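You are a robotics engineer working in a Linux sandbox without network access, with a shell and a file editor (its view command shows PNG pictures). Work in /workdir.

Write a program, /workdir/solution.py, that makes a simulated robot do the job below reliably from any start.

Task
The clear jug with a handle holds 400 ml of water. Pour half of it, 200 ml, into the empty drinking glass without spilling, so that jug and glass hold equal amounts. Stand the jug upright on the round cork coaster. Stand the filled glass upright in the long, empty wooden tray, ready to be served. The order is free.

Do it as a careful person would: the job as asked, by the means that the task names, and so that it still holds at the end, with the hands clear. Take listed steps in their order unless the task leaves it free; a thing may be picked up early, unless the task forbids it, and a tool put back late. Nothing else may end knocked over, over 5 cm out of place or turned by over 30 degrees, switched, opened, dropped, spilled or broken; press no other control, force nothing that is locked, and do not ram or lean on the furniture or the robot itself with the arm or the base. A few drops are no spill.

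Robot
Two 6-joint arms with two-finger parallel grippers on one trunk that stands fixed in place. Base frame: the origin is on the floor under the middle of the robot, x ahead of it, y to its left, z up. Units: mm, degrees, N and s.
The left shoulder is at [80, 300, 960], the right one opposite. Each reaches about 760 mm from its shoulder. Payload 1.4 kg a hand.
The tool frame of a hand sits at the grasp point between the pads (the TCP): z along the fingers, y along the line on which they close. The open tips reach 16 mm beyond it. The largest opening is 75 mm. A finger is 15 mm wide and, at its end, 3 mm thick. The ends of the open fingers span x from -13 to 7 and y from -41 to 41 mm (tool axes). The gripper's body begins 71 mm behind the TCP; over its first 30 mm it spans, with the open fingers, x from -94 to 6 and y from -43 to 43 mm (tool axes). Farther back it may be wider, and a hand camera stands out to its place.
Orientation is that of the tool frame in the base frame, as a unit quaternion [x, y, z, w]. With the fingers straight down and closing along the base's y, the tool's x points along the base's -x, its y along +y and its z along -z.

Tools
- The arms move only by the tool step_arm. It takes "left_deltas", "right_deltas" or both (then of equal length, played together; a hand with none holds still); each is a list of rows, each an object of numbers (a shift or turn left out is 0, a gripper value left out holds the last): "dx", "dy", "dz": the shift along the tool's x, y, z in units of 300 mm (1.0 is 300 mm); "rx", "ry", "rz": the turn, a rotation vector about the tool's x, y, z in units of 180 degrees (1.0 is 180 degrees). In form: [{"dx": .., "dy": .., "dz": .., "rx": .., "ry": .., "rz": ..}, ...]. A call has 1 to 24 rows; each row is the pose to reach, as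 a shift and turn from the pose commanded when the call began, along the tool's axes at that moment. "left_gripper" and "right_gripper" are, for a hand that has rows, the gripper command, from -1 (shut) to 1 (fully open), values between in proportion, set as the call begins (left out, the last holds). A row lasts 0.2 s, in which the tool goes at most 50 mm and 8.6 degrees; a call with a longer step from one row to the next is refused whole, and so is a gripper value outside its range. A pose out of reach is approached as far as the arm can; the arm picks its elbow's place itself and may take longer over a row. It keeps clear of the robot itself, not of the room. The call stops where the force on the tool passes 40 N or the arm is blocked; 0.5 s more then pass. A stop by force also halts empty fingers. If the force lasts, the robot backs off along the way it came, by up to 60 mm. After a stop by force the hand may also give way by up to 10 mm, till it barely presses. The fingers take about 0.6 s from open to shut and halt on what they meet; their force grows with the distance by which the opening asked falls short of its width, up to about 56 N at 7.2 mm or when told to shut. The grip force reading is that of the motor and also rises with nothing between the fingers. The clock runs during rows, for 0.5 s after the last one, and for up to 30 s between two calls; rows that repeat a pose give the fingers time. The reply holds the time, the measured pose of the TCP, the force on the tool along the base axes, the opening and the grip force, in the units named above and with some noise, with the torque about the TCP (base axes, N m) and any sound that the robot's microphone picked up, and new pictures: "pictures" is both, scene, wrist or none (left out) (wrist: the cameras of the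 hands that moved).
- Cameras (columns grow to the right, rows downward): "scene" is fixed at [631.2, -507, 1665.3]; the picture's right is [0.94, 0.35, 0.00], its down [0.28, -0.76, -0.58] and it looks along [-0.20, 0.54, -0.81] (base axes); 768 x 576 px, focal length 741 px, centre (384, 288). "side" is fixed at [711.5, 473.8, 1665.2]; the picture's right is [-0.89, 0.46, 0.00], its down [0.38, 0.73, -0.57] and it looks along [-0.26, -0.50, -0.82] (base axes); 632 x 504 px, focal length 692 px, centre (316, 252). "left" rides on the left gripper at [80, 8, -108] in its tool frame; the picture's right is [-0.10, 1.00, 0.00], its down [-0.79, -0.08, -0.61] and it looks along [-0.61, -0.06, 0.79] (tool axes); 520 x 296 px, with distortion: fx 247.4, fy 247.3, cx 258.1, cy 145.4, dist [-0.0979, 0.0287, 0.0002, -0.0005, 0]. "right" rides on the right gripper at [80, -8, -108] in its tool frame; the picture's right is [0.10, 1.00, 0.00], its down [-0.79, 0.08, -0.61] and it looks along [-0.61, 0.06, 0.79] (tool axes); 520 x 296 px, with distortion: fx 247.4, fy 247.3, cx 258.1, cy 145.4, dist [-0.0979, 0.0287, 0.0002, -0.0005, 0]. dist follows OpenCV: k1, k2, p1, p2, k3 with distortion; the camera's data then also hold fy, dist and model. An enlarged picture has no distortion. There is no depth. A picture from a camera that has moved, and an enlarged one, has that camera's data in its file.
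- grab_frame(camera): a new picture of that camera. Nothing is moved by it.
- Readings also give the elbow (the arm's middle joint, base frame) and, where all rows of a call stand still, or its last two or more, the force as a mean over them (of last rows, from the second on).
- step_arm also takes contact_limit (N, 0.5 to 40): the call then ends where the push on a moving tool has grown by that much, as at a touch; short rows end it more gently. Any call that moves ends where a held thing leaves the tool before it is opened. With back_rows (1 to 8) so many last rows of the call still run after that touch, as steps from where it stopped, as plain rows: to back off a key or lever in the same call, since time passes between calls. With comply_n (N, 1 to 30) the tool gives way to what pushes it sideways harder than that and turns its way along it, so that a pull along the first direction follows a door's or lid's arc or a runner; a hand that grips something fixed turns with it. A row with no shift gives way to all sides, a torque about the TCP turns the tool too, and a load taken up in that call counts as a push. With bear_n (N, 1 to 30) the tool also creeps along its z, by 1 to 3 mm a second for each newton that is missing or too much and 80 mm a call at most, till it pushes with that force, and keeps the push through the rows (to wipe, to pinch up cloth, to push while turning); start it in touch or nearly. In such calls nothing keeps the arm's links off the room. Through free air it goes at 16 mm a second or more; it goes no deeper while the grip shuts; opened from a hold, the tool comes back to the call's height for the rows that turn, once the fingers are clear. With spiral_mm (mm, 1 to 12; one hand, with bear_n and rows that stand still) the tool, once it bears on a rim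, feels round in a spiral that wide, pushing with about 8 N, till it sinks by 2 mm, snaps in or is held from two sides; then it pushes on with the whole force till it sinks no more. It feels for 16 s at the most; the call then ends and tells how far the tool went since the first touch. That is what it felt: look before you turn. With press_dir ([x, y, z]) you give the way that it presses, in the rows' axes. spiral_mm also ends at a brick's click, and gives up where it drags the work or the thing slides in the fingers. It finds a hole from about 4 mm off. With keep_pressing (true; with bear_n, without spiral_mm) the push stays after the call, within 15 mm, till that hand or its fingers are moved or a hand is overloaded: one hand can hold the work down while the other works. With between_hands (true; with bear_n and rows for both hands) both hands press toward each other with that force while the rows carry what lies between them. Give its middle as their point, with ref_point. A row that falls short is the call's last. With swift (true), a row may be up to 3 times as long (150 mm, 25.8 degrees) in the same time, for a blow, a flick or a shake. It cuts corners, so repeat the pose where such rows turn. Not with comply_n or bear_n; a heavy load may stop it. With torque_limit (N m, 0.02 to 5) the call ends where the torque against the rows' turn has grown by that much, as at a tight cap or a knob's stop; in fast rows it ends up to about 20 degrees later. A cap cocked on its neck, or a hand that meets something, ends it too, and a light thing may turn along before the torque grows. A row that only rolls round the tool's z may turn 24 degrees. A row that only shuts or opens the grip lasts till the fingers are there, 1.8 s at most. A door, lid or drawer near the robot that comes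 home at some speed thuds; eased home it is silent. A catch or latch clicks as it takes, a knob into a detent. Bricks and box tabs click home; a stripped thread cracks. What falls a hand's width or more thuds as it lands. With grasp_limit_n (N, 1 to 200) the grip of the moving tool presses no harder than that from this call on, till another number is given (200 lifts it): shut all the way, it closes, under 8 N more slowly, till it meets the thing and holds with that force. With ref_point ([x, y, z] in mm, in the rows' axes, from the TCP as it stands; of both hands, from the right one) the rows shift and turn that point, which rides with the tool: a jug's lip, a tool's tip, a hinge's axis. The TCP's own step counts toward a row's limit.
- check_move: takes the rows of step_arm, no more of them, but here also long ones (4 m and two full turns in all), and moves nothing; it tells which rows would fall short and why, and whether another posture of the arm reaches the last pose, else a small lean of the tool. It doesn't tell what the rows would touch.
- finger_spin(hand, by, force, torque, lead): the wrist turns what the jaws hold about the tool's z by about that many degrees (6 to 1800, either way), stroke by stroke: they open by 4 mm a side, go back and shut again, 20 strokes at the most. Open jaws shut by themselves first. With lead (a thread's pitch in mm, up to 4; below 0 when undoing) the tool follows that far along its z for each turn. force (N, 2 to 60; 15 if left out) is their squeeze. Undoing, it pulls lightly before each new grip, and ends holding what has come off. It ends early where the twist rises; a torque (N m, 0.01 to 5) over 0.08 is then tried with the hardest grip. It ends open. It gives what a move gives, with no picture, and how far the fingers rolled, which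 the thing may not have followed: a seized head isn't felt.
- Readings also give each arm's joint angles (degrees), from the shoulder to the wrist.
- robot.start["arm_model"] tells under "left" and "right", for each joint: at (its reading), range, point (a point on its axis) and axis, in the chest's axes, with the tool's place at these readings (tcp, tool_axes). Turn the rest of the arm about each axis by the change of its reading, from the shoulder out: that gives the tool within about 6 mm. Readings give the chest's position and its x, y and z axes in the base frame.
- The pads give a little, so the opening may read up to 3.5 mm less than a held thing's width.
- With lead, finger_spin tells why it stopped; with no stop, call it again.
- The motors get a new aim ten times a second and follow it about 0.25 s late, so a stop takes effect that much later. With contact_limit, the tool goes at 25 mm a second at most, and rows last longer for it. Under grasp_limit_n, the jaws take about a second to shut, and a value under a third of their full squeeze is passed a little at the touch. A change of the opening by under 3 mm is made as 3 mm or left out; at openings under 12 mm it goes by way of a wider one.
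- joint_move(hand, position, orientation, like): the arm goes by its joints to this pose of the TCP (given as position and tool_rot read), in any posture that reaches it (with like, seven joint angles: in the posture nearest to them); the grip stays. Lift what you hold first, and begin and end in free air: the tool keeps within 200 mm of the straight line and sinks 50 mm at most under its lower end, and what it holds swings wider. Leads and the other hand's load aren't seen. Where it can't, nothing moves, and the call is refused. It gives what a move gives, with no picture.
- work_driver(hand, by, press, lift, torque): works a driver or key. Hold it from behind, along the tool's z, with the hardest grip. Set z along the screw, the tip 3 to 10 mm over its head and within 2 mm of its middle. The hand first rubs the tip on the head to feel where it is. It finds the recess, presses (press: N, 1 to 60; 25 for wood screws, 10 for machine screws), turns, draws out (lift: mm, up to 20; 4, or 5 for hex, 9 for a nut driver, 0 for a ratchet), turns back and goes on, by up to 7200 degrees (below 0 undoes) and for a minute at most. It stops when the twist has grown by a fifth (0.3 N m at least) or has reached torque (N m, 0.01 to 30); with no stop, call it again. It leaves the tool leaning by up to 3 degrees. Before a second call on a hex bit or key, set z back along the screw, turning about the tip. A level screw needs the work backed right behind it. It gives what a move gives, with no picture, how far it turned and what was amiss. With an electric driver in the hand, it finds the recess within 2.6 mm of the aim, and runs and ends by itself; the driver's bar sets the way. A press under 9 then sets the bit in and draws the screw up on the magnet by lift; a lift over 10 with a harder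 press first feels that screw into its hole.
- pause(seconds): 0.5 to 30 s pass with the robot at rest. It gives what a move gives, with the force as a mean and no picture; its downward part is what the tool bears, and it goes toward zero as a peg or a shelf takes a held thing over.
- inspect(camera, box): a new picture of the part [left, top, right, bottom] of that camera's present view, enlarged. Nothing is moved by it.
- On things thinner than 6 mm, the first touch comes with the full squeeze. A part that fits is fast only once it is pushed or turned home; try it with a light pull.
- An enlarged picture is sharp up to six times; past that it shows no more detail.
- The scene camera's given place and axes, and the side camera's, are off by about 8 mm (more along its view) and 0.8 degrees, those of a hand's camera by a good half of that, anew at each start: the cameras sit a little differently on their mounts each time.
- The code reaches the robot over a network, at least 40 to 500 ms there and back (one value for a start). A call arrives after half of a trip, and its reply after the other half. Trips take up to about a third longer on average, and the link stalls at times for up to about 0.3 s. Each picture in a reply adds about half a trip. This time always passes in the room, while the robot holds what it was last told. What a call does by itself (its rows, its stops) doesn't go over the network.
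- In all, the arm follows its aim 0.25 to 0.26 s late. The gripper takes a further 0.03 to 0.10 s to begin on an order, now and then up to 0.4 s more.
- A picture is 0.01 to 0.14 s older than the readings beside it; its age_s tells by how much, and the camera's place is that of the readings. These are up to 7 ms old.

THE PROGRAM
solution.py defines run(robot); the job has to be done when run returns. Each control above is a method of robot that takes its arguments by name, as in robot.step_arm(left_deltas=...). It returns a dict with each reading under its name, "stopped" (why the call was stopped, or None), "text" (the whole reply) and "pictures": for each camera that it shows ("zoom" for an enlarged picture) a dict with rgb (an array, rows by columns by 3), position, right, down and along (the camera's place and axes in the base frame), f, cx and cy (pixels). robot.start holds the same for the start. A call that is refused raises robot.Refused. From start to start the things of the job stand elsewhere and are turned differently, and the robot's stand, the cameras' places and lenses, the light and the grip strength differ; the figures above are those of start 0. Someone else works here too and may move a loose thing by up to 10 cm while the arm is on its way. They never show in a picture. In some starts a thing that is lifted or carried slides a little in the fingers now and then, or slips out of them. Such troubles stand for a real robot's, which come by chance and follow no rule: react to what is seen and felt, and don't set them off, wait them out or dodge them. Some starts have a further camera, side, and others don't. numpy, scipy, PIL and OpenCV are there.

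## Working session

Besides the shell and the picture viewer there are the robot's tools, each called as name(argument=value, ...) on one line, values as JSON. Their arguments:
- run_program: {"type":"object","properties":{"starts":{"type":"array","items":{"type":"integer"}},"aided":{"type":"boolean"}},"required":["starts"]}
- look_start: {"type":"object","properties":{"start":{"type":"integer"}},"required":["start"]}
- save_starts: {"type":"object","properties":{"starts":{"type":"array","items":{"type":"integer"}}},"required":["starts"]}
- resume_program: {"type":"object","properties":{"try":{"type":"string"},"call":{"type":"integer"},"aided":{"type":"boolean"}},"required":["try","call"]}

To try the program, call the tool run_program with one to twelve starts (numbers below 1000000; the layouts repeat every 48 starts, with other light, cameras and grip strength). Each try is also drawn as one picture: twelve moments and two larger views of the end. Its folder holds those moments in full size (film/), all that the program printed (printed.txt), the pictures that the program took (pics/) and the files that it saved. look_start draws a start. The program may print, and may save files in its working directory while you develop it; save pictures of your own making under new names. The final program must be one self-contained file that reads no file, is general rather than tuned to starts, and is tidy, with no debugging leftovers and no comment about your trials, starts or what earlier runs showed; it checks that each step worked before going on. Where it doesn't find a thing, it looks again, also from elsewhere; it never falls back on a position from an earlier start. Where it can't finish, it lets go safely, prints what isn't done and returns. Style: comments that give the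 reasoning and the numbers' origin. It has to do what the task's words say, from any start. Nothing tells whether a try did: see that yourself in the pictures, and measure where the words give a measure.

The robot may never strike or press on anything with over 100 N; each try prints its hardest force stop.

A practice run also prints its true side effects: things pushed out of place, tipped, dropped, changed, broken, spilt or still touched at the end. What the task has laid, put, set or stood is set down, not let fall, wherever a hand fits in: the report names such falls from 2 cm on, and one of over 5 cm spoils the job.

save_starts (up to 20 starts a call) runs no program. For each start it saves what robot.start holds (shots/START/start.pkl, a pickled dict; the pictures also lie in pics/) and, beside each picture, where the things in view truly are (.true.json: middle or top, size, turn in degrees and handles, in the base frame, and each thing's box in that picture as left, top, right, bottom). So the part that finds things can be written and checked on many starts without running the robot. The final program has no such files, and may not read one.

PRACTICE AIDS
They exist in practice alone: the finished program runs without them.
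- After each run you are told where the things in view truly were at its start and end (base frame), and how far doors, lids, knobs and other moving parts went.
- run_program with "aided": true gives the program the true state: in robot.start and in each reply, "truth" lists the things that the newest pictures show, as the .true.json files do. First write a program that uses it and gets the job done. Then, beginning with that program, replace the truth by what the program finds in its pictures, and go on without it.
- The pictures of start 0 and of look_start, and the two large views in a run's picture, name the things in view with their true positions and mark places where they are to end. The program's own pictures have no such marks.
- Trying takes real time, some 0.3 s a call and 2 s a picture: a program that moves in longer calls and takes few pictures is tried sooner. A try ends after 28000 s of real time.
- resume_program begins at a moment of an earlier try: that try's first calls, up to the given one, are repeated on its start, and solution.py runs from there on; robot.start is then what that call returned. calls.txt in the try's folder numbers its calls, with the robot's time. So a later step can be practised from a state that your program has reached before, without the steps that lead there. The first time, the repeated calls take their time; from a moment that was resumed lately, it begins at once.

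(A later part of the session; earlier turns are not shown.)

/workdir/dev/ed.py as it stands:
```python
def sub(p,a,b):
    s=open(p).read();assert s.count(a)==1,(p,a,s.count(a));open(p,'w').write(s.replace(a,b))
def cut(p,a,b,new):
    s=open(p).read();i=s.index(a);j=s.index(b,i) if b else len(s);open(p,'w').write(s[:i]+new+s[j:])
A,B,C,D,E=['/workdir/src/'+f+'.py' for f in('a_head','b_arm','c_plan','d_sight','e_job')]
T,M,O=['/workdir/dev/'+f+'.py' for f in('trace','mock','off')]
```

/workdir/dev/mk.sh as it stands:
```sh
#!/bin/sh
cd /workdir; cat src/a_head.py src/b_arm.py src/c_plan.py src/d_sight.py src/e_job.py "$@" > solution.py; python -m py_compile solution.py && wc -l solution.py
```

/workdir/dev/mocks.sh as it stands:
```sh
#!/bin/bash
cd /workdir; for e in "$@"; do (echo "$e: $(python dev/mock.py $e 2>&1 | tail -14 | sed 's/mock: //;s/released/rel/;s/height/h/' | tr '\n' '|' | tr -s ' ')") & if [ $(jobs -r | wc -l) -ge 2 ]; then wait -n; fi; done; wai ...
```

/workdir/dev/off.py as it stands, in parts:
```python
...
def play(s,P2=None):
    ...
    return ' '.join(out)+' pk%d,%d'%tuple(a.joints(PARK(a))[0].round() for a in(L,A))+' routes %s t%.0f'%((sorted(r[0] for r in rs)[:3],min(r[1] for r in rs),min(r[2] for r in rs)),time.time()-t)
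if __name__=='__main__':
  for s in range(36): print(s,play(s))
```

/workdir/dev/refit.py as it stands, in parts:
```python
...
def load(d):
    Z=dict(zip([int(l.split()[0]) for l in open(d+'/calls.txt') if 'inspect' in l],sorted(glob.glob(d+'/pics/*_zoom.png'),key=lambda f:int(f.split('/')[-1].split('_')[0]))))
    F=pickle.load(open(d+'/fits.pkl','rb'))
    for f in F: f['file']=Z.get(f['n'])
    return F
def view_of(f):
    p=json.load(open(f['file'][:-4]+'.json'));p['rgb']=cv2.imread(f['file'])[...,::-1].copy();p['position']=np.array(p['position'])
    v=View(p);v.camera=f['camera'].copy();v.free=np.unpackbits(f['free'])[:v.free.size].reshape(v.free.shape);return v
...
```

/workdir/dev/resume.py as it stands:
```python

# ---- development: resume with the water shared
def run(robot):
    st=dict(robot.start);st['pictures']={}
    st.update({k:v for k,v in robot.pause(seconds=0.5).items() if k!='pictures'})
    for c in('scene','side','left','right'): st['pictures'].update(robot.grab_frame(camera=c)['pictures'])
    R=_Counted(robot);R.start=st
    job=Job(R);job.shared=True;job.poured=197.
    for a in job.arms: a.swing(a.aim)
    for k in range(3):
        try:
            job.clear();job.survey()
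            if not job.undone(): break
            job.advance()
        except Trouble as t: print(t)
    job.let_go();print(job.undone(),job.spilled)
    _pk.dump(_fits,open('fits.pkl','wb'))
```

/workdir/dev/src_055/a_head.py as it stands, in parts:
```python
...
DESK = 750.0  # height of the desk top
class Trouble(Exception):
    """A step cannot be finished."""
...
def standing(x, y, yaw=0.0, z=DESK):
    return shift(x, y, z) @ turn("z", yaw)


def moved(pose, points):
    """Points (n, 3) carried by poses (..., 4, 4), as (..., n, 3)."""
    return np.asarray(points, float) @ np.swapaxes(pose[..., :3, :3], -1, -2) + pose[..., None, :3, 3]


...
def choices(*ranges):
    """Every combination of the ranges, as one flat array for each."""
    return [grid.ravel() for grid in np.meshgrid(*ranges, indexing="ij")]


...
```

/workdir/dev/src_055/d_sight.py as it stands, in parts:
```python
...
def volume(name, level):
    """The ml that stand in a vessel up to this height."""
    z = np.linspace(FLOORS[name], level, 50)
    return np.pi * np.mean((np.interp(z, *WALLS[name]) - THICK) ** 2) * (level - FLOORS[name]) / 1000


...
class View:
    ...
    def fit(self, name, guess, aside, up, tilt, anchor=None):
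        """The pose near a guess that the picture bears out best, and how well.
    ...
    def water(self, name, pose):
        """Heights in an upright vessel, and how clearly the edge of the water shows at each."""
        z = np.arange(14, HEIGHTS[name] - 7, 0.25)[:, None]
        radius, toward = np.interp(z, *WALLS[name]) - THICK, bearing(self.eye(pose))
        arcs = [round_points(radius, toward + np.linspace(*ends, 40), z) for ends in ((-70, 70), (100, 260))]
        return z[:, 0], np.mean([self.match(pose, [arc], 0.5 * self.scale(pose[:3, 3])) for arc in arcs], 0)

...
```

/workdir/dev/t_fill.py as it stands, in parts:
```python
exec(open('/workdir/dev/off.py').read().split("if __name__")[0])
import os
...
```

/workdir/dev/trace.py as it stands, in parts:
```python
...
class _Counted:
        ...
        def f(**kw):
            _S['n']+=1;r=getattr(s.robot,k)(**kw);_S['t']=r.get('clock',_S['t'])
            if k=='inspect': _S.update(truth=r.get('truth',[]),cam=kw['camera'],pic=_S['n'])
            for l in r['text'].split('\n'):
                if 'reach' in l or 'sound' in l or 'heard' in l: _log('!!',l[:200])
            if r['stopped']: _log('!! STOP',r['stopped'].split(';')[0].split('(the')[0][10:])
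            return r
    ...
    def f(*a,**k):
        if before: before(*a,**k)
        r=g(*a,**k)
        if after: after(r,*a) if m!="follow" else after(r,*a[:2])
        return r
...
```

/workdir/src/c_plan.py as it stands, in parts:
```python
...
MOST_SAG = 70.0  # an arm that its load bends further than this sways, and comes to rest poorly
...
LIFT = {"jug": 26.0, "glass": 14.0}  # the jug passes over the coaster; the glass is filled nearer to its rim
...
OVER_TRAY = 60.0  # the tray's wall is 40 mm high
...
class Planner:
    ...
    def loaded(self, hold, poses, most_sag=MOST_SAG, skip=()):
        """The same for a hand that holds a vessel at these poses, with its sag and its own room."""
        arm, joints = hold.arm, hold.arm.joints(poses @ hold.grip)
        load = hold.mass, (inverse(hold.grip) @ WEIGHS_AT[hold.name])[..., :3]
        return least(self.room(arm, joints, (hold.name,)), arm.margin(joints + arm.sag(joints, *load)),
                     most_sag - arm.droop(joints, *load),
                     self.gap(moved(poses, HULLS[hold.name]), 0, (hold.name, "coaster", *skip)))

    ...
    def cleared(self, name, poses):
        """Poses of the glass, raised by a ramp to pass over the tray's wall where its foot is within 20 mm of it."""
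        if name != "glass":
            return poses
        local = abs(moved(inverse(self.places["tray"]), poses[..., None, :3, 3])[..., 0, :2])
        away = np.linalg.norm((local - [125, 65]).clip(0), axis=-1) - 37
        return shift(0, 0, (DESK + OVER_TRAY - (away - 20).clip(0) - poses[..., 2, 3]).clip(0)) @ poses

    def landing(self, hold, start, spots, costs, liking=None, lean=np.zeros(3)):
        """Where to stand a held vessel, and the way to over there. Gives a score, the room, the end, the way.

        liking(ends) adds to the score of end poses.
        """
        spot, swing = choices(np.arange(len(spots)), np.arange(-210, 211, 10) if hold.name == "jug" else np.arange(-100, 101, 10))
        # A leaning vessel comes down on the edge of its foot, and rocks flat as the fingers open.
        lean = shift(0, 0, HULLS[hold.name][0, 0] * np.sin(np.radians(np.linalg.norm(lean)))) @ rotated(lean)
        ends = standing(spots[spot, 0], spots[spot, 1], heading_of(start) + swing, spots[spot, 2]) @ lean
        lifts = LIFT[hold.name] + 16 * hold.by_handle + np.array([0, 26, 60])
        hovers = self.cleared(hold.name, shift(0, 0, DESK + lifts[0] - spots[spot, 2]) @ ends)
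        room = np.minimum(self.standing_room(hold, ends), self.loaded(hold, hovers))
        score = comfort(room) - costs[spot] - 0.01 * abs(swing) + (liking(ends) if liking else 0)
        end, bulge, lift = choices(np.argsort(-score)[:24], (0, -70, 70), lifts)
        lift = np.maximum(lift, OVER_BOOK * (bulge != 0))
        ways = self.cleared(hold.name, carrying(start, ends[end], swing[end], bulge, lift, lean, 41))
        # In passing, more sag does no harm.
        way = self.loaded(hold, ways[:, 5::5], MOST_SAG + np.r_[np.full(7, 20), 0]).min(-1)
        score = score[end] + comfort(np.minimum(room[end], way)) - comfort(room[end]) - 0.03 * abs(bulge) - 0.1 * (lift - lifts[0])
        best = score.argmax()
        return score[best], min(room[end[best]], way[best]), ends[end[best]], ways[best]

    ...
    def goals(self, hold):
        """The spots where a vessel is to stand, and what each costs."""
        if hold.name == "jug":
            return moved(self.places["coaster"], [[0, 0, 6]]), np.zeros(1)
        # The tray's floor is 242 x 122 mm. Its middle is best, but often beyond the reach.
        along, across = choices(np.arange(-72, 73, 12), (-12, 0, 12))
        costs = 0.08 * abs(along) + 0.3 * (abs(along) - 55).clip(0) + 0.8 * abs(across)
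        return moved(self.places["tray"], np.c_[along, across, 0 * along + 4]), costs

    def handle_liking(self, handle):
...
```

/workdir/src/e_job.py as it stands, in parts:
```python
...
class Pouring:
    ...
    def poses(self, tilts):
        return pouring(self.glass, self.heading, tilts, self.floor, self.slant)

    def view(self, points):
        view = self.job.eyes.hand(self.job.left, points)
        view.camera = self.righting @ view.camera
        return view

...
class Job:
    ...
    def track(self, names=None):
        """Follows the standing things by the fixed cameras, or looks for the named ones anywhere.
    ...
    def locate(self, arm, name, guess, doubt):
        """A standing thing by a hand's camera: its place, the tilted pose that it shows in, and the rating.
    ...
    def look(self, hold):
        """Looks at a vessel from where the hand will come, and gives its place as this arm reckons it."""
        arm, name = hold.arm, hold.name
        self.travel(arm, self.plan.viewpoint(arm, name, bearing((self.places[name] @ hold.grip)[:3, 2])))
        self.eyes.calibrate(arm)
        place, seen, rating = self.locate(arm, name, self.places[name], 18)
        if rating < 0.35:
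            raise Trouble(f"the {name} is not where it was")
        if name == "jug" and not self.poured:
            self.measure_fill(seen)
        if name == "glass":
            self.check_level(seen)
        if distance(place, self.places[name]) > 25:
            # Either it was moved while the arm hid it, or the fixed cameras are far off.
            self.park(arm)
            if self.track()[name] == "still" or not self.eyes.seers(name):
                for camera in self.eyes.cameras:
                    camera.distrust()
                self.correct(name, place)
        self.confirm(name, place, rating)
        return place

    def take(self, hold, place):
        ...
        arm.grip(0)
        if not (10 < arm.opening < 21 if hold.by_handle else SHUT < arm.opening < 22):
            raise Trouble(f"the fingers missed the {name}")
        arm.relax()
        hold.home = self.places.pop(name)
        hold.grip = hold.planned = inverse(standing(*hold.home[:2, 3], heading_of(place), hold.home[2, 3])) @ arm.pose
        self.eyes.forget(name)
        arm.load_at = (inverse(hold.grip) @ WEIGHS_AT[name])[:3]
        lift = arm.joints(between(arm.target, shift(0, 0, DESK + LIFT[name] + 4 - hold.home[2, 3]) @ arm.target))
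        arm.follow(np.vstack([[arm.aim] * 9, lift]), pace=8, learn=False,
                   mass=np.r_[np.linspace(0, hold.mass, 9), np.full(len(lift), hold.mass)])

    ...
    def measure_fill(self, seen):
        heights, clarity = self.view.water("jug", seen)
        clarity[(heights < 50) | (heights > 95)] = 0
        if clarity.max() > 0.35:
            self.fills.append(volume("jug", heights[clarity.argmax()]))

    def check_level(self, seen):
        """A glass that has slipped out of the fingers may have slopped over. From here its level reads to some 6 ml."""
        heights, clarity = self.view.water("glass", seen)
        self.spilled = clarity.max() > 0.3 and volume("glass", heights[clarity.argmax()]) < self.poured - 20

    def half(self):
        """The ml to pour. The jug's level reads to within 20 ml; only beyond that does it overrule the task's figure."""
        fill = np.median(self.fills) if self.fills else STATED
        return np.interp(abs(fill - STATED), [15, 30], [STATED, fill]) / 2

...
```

resume_program(try="055_start720248", call=238, aided=true)

```text
start 720248: the program ran to its end; ended at 466 s after 69 calls; force stops 0; side effects: none; picture: runs/057_start720248/film.png
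truly, at the start (base frame, mm): water jug middle [596.0, -255.0, 834.0], turned 170.0 degrees; tumbler middle [369.0, 53.0, 796.0], turned 78.0 degrees; coaster top [418.0, -205.0, 756.0], turned 156.0 degrees; string tray top [650.0, 7.0, 754.0], turned 178.0 degrees; practice notebook middle [470.0, 300.0, 758.0], turned -84.0 degrees; coaster middle [418.0, -205.0, 753.0], turned 156.0 degrees; pencil middle [440.0, 415.0, 756.0], turned 7.0 degrees; mahogany ukulele middle [477.0, 720.0, 789.0], turned -26.0 degrees; computer mouse middle [730.0, 245.0, 771.0], turned -80.0 degrees; desk pad middle [594.0, 604.0, 751.0], turned -90.0 degrees; desk lamp arm middle [677.0, 305.0, 1181.0], turned to 0.1 degrees (shut -25.0, open 30.0); string tray middle [650.0, 7.0, 770.0], turned 178.0 degrees; mahogany ukulele e string middle [486.0, 724.0, 818.0], slid to 0.0 (shut 0.0, open 3.0); keyboard middle [755.0, 515.0, 765.0], turned -86.0 degrees; mahogany ukulele c string middle [476.0, 729.0, 818.0], slid to 0.0 (shut 0.0, open 3.0); mahogany ukulele g string middle [466.0, 734.0, 818.0], slid to 0.0 (shut 0.0, open 3.0)
truly, at the end (base frame, mm): water jug middle [419.0, -228.0, 840.0], turned -108.0 degrees; tumbler middle [642.0, 9.0, 800.0], turned 77.0 degrees; string tray top [650.0, 7.0, 754.0], turned 178.0 degrees; mahogany ukulele middle [477.0, 720.0, 789.0], turned -26.0 degrees; pencil middle [440.0, 415.0, 756.0], turned 7.0 degrees; mahogany ukulele g string middle [466.0, 734.0, 818.0], slid to 0.0 (shut 0.0, open 3.0); mahogany ukulele c string middle [476.0, 729.0, 818.0], slid to 0.0 (shut 0.0, open 3.0); mahogany ukulele e string middle [486.0, 724.0, 818.0], slid to 0.0 (shut 0.0, open 3.0); mahogany ukulele a string middle [496.0, 719.0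, 818.0], slid to 0.0 (shut 0.0, open 3.0); thick old black string middle [427.0, 778.0, 753.0]; felt pick middle [351.0, 821.0, 754.0], turned -90.0 degrees; practice notebook middle [470.0, 300.0, 758.0], turned -84.0 degrees; medium old black string middle [407.0, 812.0, 753.0]
truly, parts that move: desk lamp arm turns from -25 (shut) to 30 (open) degrees: 0.1 at the start, 0.1 to 0.1 on the way, 0.1 at the end; mahogany ukulele e string slides from 0 (shut) to 3 (open) mm: 0 at the start, 0 to 0 on the way, 0 at the end; mahogany ukulele c string slides from 0 (shut) to 3 (open) mm: 0 at the start, 0 to 0 on the way, 0 at the end; mahogany ukulele g string slides from 0 (shut) to 3 (open) mm: 0 at the start, 0 to 0 on the way, 0 at the end; desk lamp button slides from 0 (shut) to 3 (open) mm: -0 at the start, -0 to -0 on the way, -0 at the end; mahogany ukulele a string slides from 0 (shut) to 3 (open) mm: 0 at the start, 0 to 0 on the way, 0 at the end
[] False
```

```bash
cd /workdir; grep -E "TAKE|took|review|landing|STOP|WITHDRAW|LOWER|lag|water|fit.*glass.*tilt [0-9]+/[1-9]" runs/057_start720248/log.txt | cut -c1-130; python - <<'E'
exec(open('/workdir/dev/ed.py').read())
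sub('/workdir/dev/resume.py',"    for k in range(3):","    job.track(('jug',));job.places['coaster']=standing(*job.places['jug'][:2,3]);job.off_goal=lambda n,f=job.off_goal:0 if n=='jug' else f(n)\n    for k in range(3):")
E
dev/mk.sh dev/trace.py dev/resume.py
```

```text
 13 379.8   water glass 64.0:0.77 (196 ml) 16.0:0.10 (14 ml) [0]
 14 379.8 TAKE glass left pitch 42
 26 402.7 took 6.0
 29 404.1     fit 28 scene glass 0.44 s2.6 from guess [-5  1 -9] err [-5  4 -6] tilt 2/2
 29 404.1     fit 29 side glass 0.49 s2.3 from guess [-2 -5 -5] err [-3 -1 -2] tilt 1/2
 30 404.1   review True foot [361.  56. 762.] tilt 2 slid [ 1. -2.  0.]
 30 404.1   landing room 19 [637.   6. 754.] lift 60 lean 0
 34 412.1     fit 33 scene glass 0.47 s2.7 from guess [-1 -4  1] err [0 0 2] tilt 2/2
 34 412.1     fit 34 side glass 0.53 s2.3 from guess [-2 -5 -2] err [-2 -1 -2] tilt 2/2
 35 412.1   review True foot [457.  33. 800.] tilt 2 slid [ 2. -2.  0.]
 39 419.6     fit 38 scene glass 0.47 s2.7 from guess [ 2 -4  6] err [ 1 -3  7] tilt 1/1
 39 419.6     fit 39 side glass 0.55 s2.3 from guess [-1 -2 -2] err [-3 -1 -1] tilt 1/1
 40 419.6   review True foot [555.  16. 808.] tilt 1 slid [ 3. -1.  0.]
 44 426.9     fit 43 scene glass 0.48 s2.6 from guess [ 0  0 -7] err [-1  0 -8] tilt 0/1
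 44 426.9     fit 44 side glass 0.53 s2.2 from guess [  0  -6 -12] err [ -1  -5 -13] tilt 1/1
 46 426.9   review True foot [639.   4. 804.] tilt 1 slid [ 3. -1.  0.]
 46 426.9 LOWER
 47 433.8     lag [-0.2  0.3 -0.7]
 48 435.5     lag [ 1.  -0.   1.2]
 49 437.1     lag [0.2 0.2 1.7]
 50 438.8     lag [0.2 0.5 0.9]
 51 440.4     lag [ 0.9 -0.2  2.6]
 52 442.1     lag [ 1.4 -0.8  7. ]
 53 444.9 WITHDRAW above aim 2 [638.   5. 747.]
1753 solution.py
```

resume_program(try="055_start183431", call=261, aided=true)

```text
start 183431: the program ran to its end; ended at 438 s after 83 calls; force stops 0; side effects: none; picture: runs/058_start183431/film.png
truly, at the start (base frame, mm): water jug middle [537.0, -176.0, 834.0], turned -157.0 degrees; tumbler middle [393.0, -22.0, 796.0], turned -65.0 degrees; coaster top [364.0, -234.0, 756.0], turned -92.0 degrees; string tray top [655.0, 40.0, 754.0], turned -28.0 degrees; practice notebook middle [420.0, 300.0, 758.0], turned -84.0 degrees; coaster middle [364.0, -234.0, 753.0], turned -92.0 degrees; pencil middle [390.0, 415.0, 756.0], turned 7.0 degrees; computer mouse middle [680.0, 245.0, 771.0], turned -80.0 degrees; mahogany ukulele middle [427.0, 720.0, 789.0], turned -26.0 degrees; desk pad middle [544.0, 604.0, 751.0], turned -90.0 degrees; desk lamp arm middle [627.0, 305.0, 1181.0], turned to 0.1 degrees (shut -25.0, open 30.0); string tray middle [655.0, 40.0, 770.0], turned -28.0 degrees; keyboard middle [705.0, 515.0, 765.0], turned -86.0 degrees
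truly, at the end (base frame, mm): water jug middle [388.0, -242.0, 840.0], turned -10.0 degrees; tumbler middle [655.0, 37.0, 800.0], turned -65.0 degrees; string tray top [655.0, 40.0, 754.0], turned -28.0 degrees; mahogany ukulele middle [427.0, 720.0, 789.0], turned -26.0 degrees; pencil middle [390.0, 415.0, 756.0], turned 7.0 degrees; mahogany ukulele g string middle [416.0, 734.0, 818.0], slid to 0.0 (shut 0.0, open 3.0); mahogany ukulele c string middle [426.0, 729.0, 818.0], slid to 0.0 (shut 0.0, open 3.0); mahogany ukulele e string middle [436.0, 724.0, 818.0], slid to 0.0 (shut 0.0, open 3.0); mahogany ukulele a string middle [446.0, 719.0, 818.0], slid to 0.0 (shut 0.0, open 3.0); practice notebook middle [420.0, 300.0, 758.0], turned -84.0 degrees; thick old black string middle [377.0, 778.0, 753.0]; desk pad middle [544.0, 604.0, 751.0], turned -90.0 degrees; felt pick middle [301.0, 821.0, 754.0], turned -90.0 degrees; medium old black string middle [357.0, 812.0, 753.0]; coaster middle [368.0, -237.0, 753.0], turned -90.0 degrees; long old black string middle [399.0, 835.0, 757.0]
truly, parts that move: desk lamp arm turns from -25 (shut) to 30 (open) degrees: 0.1 at the start, 0.1 to 0.1 on the way, 0.1 at the end; mahogany ukulele g string slides from 0 (shut) to 3 (open) mm: 0 at the start, 0 to 0 on the way, 0 at the end; mahogany ukulele c string slides from 0 (shut) to 3 (open) mm: 0 at the start, 0 to 0 on the way, 0 at the end; mahogany ukulele e string slides from 0 (shut) to 3 (open) mm: 0 at the start, 0 to 0 on the way, 0 at the end; mahogany ukulele a string slides from 0 (shut) to 3 (open) mm: 0 at the start, 0 to 0 on the way, 0 at the end; desk lamp button slides from 0 (shut) to 3 (open) mm: -0 at the start, -0 to -0 on the way, -0 at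 the end
[] False
```

```bash
cd /workdir/dev; python - <<'E'
exec(open('ed.py').read())
sub(C,'''        """Poses of the glass, raised by a ramp to pass over the tray's wall where its foot is within 20 mm of it."""''',
'''        """Poses of the glass, raised by a steep ramp to pass over the tray's wall from 16 mm before it."""''')
sub(C,"(DESK + OVER_TRAY - (away - 20).clip(0) - poses[..., 2, 3])","(DESK + OVER_TRAY - 4 * (away - 16).clip(0) - poses[..., 2, 3])")
sub(C,'''        # In passing, more sag does no harm.
        way = self.loaded(hold, ways[:, 5::5], MOST_SAG + np.r_[np.full(7, 20), 0]).min(-1)
''','''        way = self.loaded(hold, ways[:, 4::2], MOST_SAG + 20).min(-1)  # in passing, more sag does no harm
''')
sub(C,'''        # The tray's floor is 242 x 122 mm. Its middle is best, but often beyond the reach.
        along, across = choices(np.arange(-72, 73, 12), (-12, 0, 12))
        costs = 0.08 * abs(along) + 0.3 * (abs(along) - 55).clip(0) + 0.8 * abs(across)
        return moved(self.places["tray"], np.c_[along, across, 0 * along + 4]), costs
''','''        # The tray's floor is 242 x 122 mm. Spots well clear of its walls are best, and of these
        # the nearest, to which the glass goes the shortest way at the wall's height.
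        along, across = choices(np.arange(-72, 73, 12), (-12, 0, 12))
        spots = moved(self.places["tray"], np.c_[along, across, 0 * along + 4])
        far = np.linalg.norm(spots - hold.home[:3, 3], axis=1)
        return spots, 0.04 * abs(along) + 0.3 * (abs(along) - 55).clip(0) + 0.8 * abs(across) + 0.1 * (far - far.min())
''')
sub(E,'''        if rating < 0.35:
            raise Trouble(f"the {name} is not where it was")
        if name == "jug" and not self.poured:
            self.measure_fill(seen)
        if name == "glass":
            self.check_level(seen)
''','''        if name == "glass" and self.slopped(seen):
            place, seen, rating = self.locate(arm, name, self.places[name], 18)
        if rating < 0.3:
            raise Trouble(f"the {name} is not where it was")
        if name == "jug" and not self.poured:
            self.measure_fill(seen)
''')
cut(E,"    def check_level(self, seen):","    def half(self):",'''    def slopped(self, seen):
        """Whether the glass has lost water, as it may in a slip. From over it, its level reads to some 6 ml."""
        heights, clarity = self.view.water("glass", seen)
        amount = volume("glass", heights[clarity.argmax()])
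        lost = clarity.max() > 0.3 and amount < self.poured - 20
        if lost:
            self.poured, self.spilled = amount, True
        return lost

''')
E
grep -h "locate glass\|water glass" ../runs/055_start183431/log.txt ../runs/055_start720248/log.txt | tail -22 | cut -c1-100; cat > t_7.py <<'E'
import os;os.chdir('/workdir')
exec(open('dev/refit.py').read())
for d,n0 in(('runs/055_start183431',307),('runs/055_start720248',283)):
    for f in load(d):
        if f['n']>n0 and f['cam'] in('left','right'):
            v=view_of(f);z,c=v.water('glass',f['pose']);a=volume('glass',z[c.argmax()]);v.level=z[c.argmax()]
            print(f['n'],'%.2f'%f['rating'],'%.0f ml %.2f'%(a,c.max()),'%.2f'%v.fit('glass',f['guess'],*f['args'])[1])
E
python t_7.py; grep -h "locate" ../runs/05[25]*/log.txt ../runs/048*/log.txt | awk '{print $4,$5}' | sort | uniq -c | awk '{printf "%s:%s:%s ",$2,$3,$1}'
```

```text
170 263.4   water glass 19.2:0.56 (26 ml) 14.0:0.08 (7 ml) [66]
173 266.2   water glass 24.5:0.46 (44 ml) 28.5:0.06 (59 ml) [67]
176 269.1   water glass 28.8:0.49 (60 ml) 16.5:0.09 (16 ml) [68]
179 271.9   water glass 33.2:0.46 (76 ml) 29.2:0.16 (62 ml) [69]
182 274.7   water glass 38.5:0.43 (96 ml) 34.5:0.06 (81 ml) [70]
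185 277.5   water glass 43.2:0.46 (114 ml) 35.8:0.07 (86 ml) [71]
188 280.3   water glass 47.2:0.51 (129 ml) 64.2:0.13 (197 ml) [73]
191 283.1   water glass 53.0:0.52 (152 ml) 49.0:0.14 (136 ml) [74]
194 285.9   water glass 57.2:0.55 (169 ml) 61.5:0.19 (186 ml) [74]
197 288.5   water glass 58.5:0.45 (174 ml) 65.0:0.19 (200 ml) [75]
200 291.1   water glass 61.5:0.31 (186 ml) 66.5:0.14 (206 ml) [75]
203 293.7   water glass 63.2:0.38 (193 ml) 69.8:0.12 (219 ml) [75]
206 296.3   water glass 64.8:0.40 (199 ml) 35.8:0.09 (86 ml) [75]
209 301.9   water glass 63.8:0.54 (195 ml) 34.0:0.09 (79 ml) [68]
244 368.6   locate glass 0.50 [ -1 -12  -6] err [ 3 -9 -6] tilt 0/0
244 368.6   water glass 63.2:0.49 (193 ml) 44.2:0.15 (118 ml) [0]
249 377.8   locate glass 0.23 [ 6  3 -8] err [ 10  -4 -11] tilt 0/0
252 381.5   locate glass 0.25 [ 1 -2  1] err [ 11  -5 -10] tilt 0/0
284 436.1   locate glass 0.27 [-1 -1 -6] err [ 1 -8 -6] tilt 0/0
295 458.4   locate glass 0.25 [ 0  0 -6] err [ 2 -7 -6] tilt 0/0
306 480.8   locate glass 0.26 [-6 -2 -6] err [ 1 -7 -6] tilt 0/0
317 503.1   locate glass 0.27 [-7 -1 -5] err [ 1 -5 -5] tilt 0/0
308 0.25 148 ml 0.33 0.31
318 0.26 146 ml 0.34 0.32
329 0.25 145 ml 0.43 0.32
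340 0.23 145 ml 0.34 0.29
284 0.27 141 ml 0.23 0.36
295 0.25 143 ml 0.26 0.33
306 0.26 142 ml 0.30 0.35
317 0.27 143 ml 0.35 0.36
glass:0.09:2 glass:0.11:8 glass:0.12:7 glass:0.13:10 glass:0.14:6 glass:0.15:10 glass:0.16:9 glass:0.17:9 glass:0.18:10 glass:0.19:1 glass:0.20:6 glass:0.21:4 glass:0.22:5 glass:0.23:10 glass:0.24:6 glass:0.25:7 glass:0.26:7 glass:0.27:9 glass:0.28:2 glass:0.29:7 glass:0.30:11 glass:0.31:9 glass:0.32:1 glass:0.33:2 glass:0.34:1 glass:0.35:1 glass:0.36:1 glass:0.44:2 glass:0.50:1 glass:0.52:4 glass:0.55:1 glass:0.56:2 glass:0.57:6 glass:0.58:4 glass:0.59:2 glass:0.60:4 glass:0.61:6 glass:0.62:1 glass:0.63:4 glass:0.64:2 glass:0.65:6 glass:0.66:3 glass:0.67:3 glass:0.68:4 glass:0.69:1 glass:0.70:3 glass:0.71:1 glass:0.72:2 glass:0.73:1 glass:0.74:1 glass:0.75:1 glass:0.77:1 glass:0.79:1 jug:0.23:1 jug:0.27:2 jug:0.29:2 jug:0.30:3 jug:0.31:5 jug:0.32:3 jug:0.33:6 jug:0.34:2 jug:0.35:8 jug:0.36:12 jug:0.37:12 jug:0.38:11 jug:0.39:7 jug:0.40:13 jug:0.41:3 jug:0.42:4 jug:0.43:3 jug:0.44:1 jug:0.45:2 jug:0.46:5 jug:0.47:3 jug:0.48:1 jug:0.49:2 jug:0.50:1 jug:0.51:5 jug:0.52:3 jug:0.53:2 jug:0.54:5 jug:0.55:1 jug:0.56:2 jug:0.57:2 jug:0.58:1 jug:0.59:3 jug:0.61:1 jug:0.63:4 jug:0.64:1 jug:0.65:2 jug:0.67:1 jug:0.68:1 jug:0.69:1 jug:0.70:1 jug:0.71:1 jug:0.72:4 jug:0.73:2 jug:0.76:3 jug:0.83:1 
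```

```bash
cd /workdir/dev; cat > off2.py <<'E'
exec(open('/workdir/dev/off.py').read().split("if __name__")[0])
import sys
for s in range(int(sys.argv[1]),36,2):
    o=play(s);print(s,o[o.index('back'):] if 'back' in o else o)
E
(python off2.py 0 > /tmp/o0 &  python off2.py 1 > /tmp/o1; wait); cat /tmp/o0 /tmp/o1 | sort -n
```

```text
0 back r23 lift42 sw70 serve l p42 r17 lift60 sw20 [-48   0] pk50,-50 routes ([6, 8, 19], 0, -22) t11
1 back r23 lift42 sw70 serve l p42 r20 lift60 sw0 [-48   0] pk50,-50 routes ([8, 27, 27], 0, 0) t5
2 back r16 lift42 sw70 serve l p35 r20 lift60 sw10 [24  0] pk50,-50 routes ([8, 19, 19], 0, -17) t11
3 back r21 lift42 sw80 serve r p26 r12 lift60 sw10 [60  0] pk50,-50 routes ([8, 12, 15], 0, -37) t11
4 back r23 lift42 sw70 serve l p30 r19 lift60 sw30 [48  0] pk50,-50 routes ([8, 8, 20], 0, -15) t7
5 back r11 lift42 sw80 serve l p42 r20 lift60 sw0 [-48   0] pk50,-50 routes ([8, 18, 18], 0, 0) t15
6 back r23 lift42 sw60 serve r p30 r20 lift60 sw-20 [12  0] pk50,-50 routes ([8, 19, 26], 0, 0) t10
7 back r19 lift42 sw60 serve l p42 r20 lift60 sw0 [48  0] pk50,-50 routes ([7, 8, 15], 0, -5) t9
8 back r23 lift42 sw30 serve l p42 r20 lift60 sw0 [48  0] pk50,-50 routes ([8, 18, 19], 0, -9) t9
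9 back r12 lift42 sw40 serve l p35 r20 lift60 sw40 [48  0] pk75,-125 routes ([8, 14, 15], 0, -28) t5
10 back r23 lift42 sw40 serve l p23 r12 lift60 sw-20 [  0 -12] pk50,-50 routes ([2, 8, 18], -7, -54) t8
11 back r19 lift42 sw50 serve r p26 r15 lift60 sw0 [72  0] pk50,-50 routes ([8, 17, 18], 0, 0) t11
12 back r15 lift42 sw-50 serve l p42 r20 lift60 sw0 [-60   0] pk50,-50 routes ([8, 19, 22], 0, 0) t12
13 back r23 lift42 sw-20 serve l p35 r17 lift60 sw20 [-48   0] pk50,-50 routes ([2, 4, 19], 0, -18) t8
14 back r23 lift42 sw50 serve l p30 r18 lift60 sw-20 [-48   0] pk50,-50 routes ([8, 19, 19], 0, -15) t9
15 back r23 lift42 sw-20 serve l p42 r20 lift60 sw0 [48  0] pk50,-50 routes ([8, 15, 26], 0, 0) t9
16 back r19 lift42 sw70 serve l p35 r20 lift60 sw10 [12  0] pk50,-50 routes ([7, 8, 19], 0, -16) t12
17 back r23 lift42 sw60 serve l p42 r20 lift60 sw0 [-48   0] pk50,-50 routes ([8, 11, 16], 0, 0) t8
18 back r18 lift42 sw80 serve l p35 r20 lift60 sw-10 [48  0] pk50,-50 routes ([8, 18, 21], 0, 0) t12
19 back r22 lift42 sw40 serve l p35 r20 lift60 sw-40 [48  0] pk50,-50 routes ([8, 20, 22], 0, 0) t5
20 back r23 lift42 sw40 serve l p50 r20 lift60 sw10 [-48   0] pk50,-50 routes ([8, 16, 16], 0, -27) t10
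21 back r23 lift42 sw70 serve l p35 r20 lift60 sw-10 [-24   0] pk50,-50 routes ([8, 20, 28], 0, 0) t5
22 back r21 lift42 sw40 serve l p42 r20 lift60 sw20 [60  0] pk50,-50 routes ([8, 12, 12], 0, -17) t7
23 back r16 lift42 sw30 serve l p42 r20 lift60 sw0 [-48   0] pk50,-50 routes ([8, 17, 18], 0, 0) t11
24 back r13 lift42 sw50 serve l p42 r20 lift60 sw0 [-48   0] pk50,-50 routes ([8, 14, 18], 0, 0) t12
25 back r23 lift42 sw60 serve r p20 r12 lift60 sw10 [36  0] pk50,-50 routes ([8, 10, 12], 0, 0) t8
26 back r23 lift42 sw40 serve r p26 r16 lift60 sw-10 [48  0] pk50,-50 routes ([8, 12, 15], 0, -19) t10
27 back r16 lift42 sw60 serve l p42 r20 lift60 sw0 [0 0] pk50,-50 routes ([8, 19, 21], 0, 0) t11
28 back r22 lift42 sw70 serve l p23 r13 lift60 sw-20 [-72   0] pk50,-50 routes ([8, 14, 18], 0, -11) t10
29 back r19 lift42 sw70 serve l p42 r20 lift60 sw10 [48  0] pk50,-50 routes ([8, 15, 19], 0, 0) t12
30 back r20 lift42 sw70 serve r p50 r20 lift60 sw-20 [-48   0] pk50,-50 routes ([1, 27, 28], 0, -18) t5
31 back r17 lift42 sw60 serve r p35 r20 lift60 sw0 [0 0] pk50,-50 routes ([8, 22, 28], 0, -8) t5
32 back r14 lift42 sw60 serve l p42 r20 lift60 sw0 [48  0] pk50,-50 routes ([8, 28, 28], 0, 0) t5
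33 back r23 lift42 sw70 serve l p35 r18 lift60 sw-10 [0 0] pk50,-50 routes ([8, 18, 28], 0, -15) t5
34 back r20 lift42 sw70 serve l p42 r20 lift60 sw0 [-48   0] pk50,-50 routes ([8, 17, 28], 0, 0) t9
35 back r23 lift42 sw30 serve l p42 r20 lift60 sw0 [-48   0] pk50,-50 routes ([8, 18, 20], 0, 0) t7
```

```bash
cd /workdir/dev; python - <<'E'
exec(open('ed.py').read())
sub(E,'''        if name == "glass" and self.slopped(seen):
            place, seen, rating = self.locate(arm, name, self.places[name], 18)
        if rating < 0.3:
''','''        if name == "glass" and rating > 0.2 and self.slopped(seen):
            place, seen, rating = self.locate(arm, name, self.places[name], 18)
        if rating < (0.25 if self.spilled else 0.35):  # a puddle blurs the lines of the foot
''')
sub(E,"DESK + LIFT[name] + 4 - hold.home[2, 3]","DESK + LIFT[name] + 6 - hold.home[2, 3]")
E
cd ..; dev/mk.sh; dev/mocks.sh "23" "8" 2>&1 | cut -c1-400; dev/mk.sh dev/trace.py
```

```text
1665 solution.py
8:  rel jug h -3 t 109 call 71 tilt 0| rel jug h 0 t 259 call 213 tilt 0| rel glass h -3 t 337 call 263 tilt 0|Done: the glass holds 199 ml.|end: calls 271 t 351 cpu 72 water 197 spill 0 jug off 12 glass [41. 5.] /tmp/mock13512|
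23:  rel jug h -2 t 104 call 61 tilt 0| rel jug h -5 t 253 call 206 tilt 0| rel glass h -3 t 334 call 257 tilt 0|Done: the glass holds 204 ml.|end: calls 265 t 348 cpu 76 water 202 spill 0 jug off 9 glass [-40. 9.] /tmp/mock13501|
1740 solution.py
```

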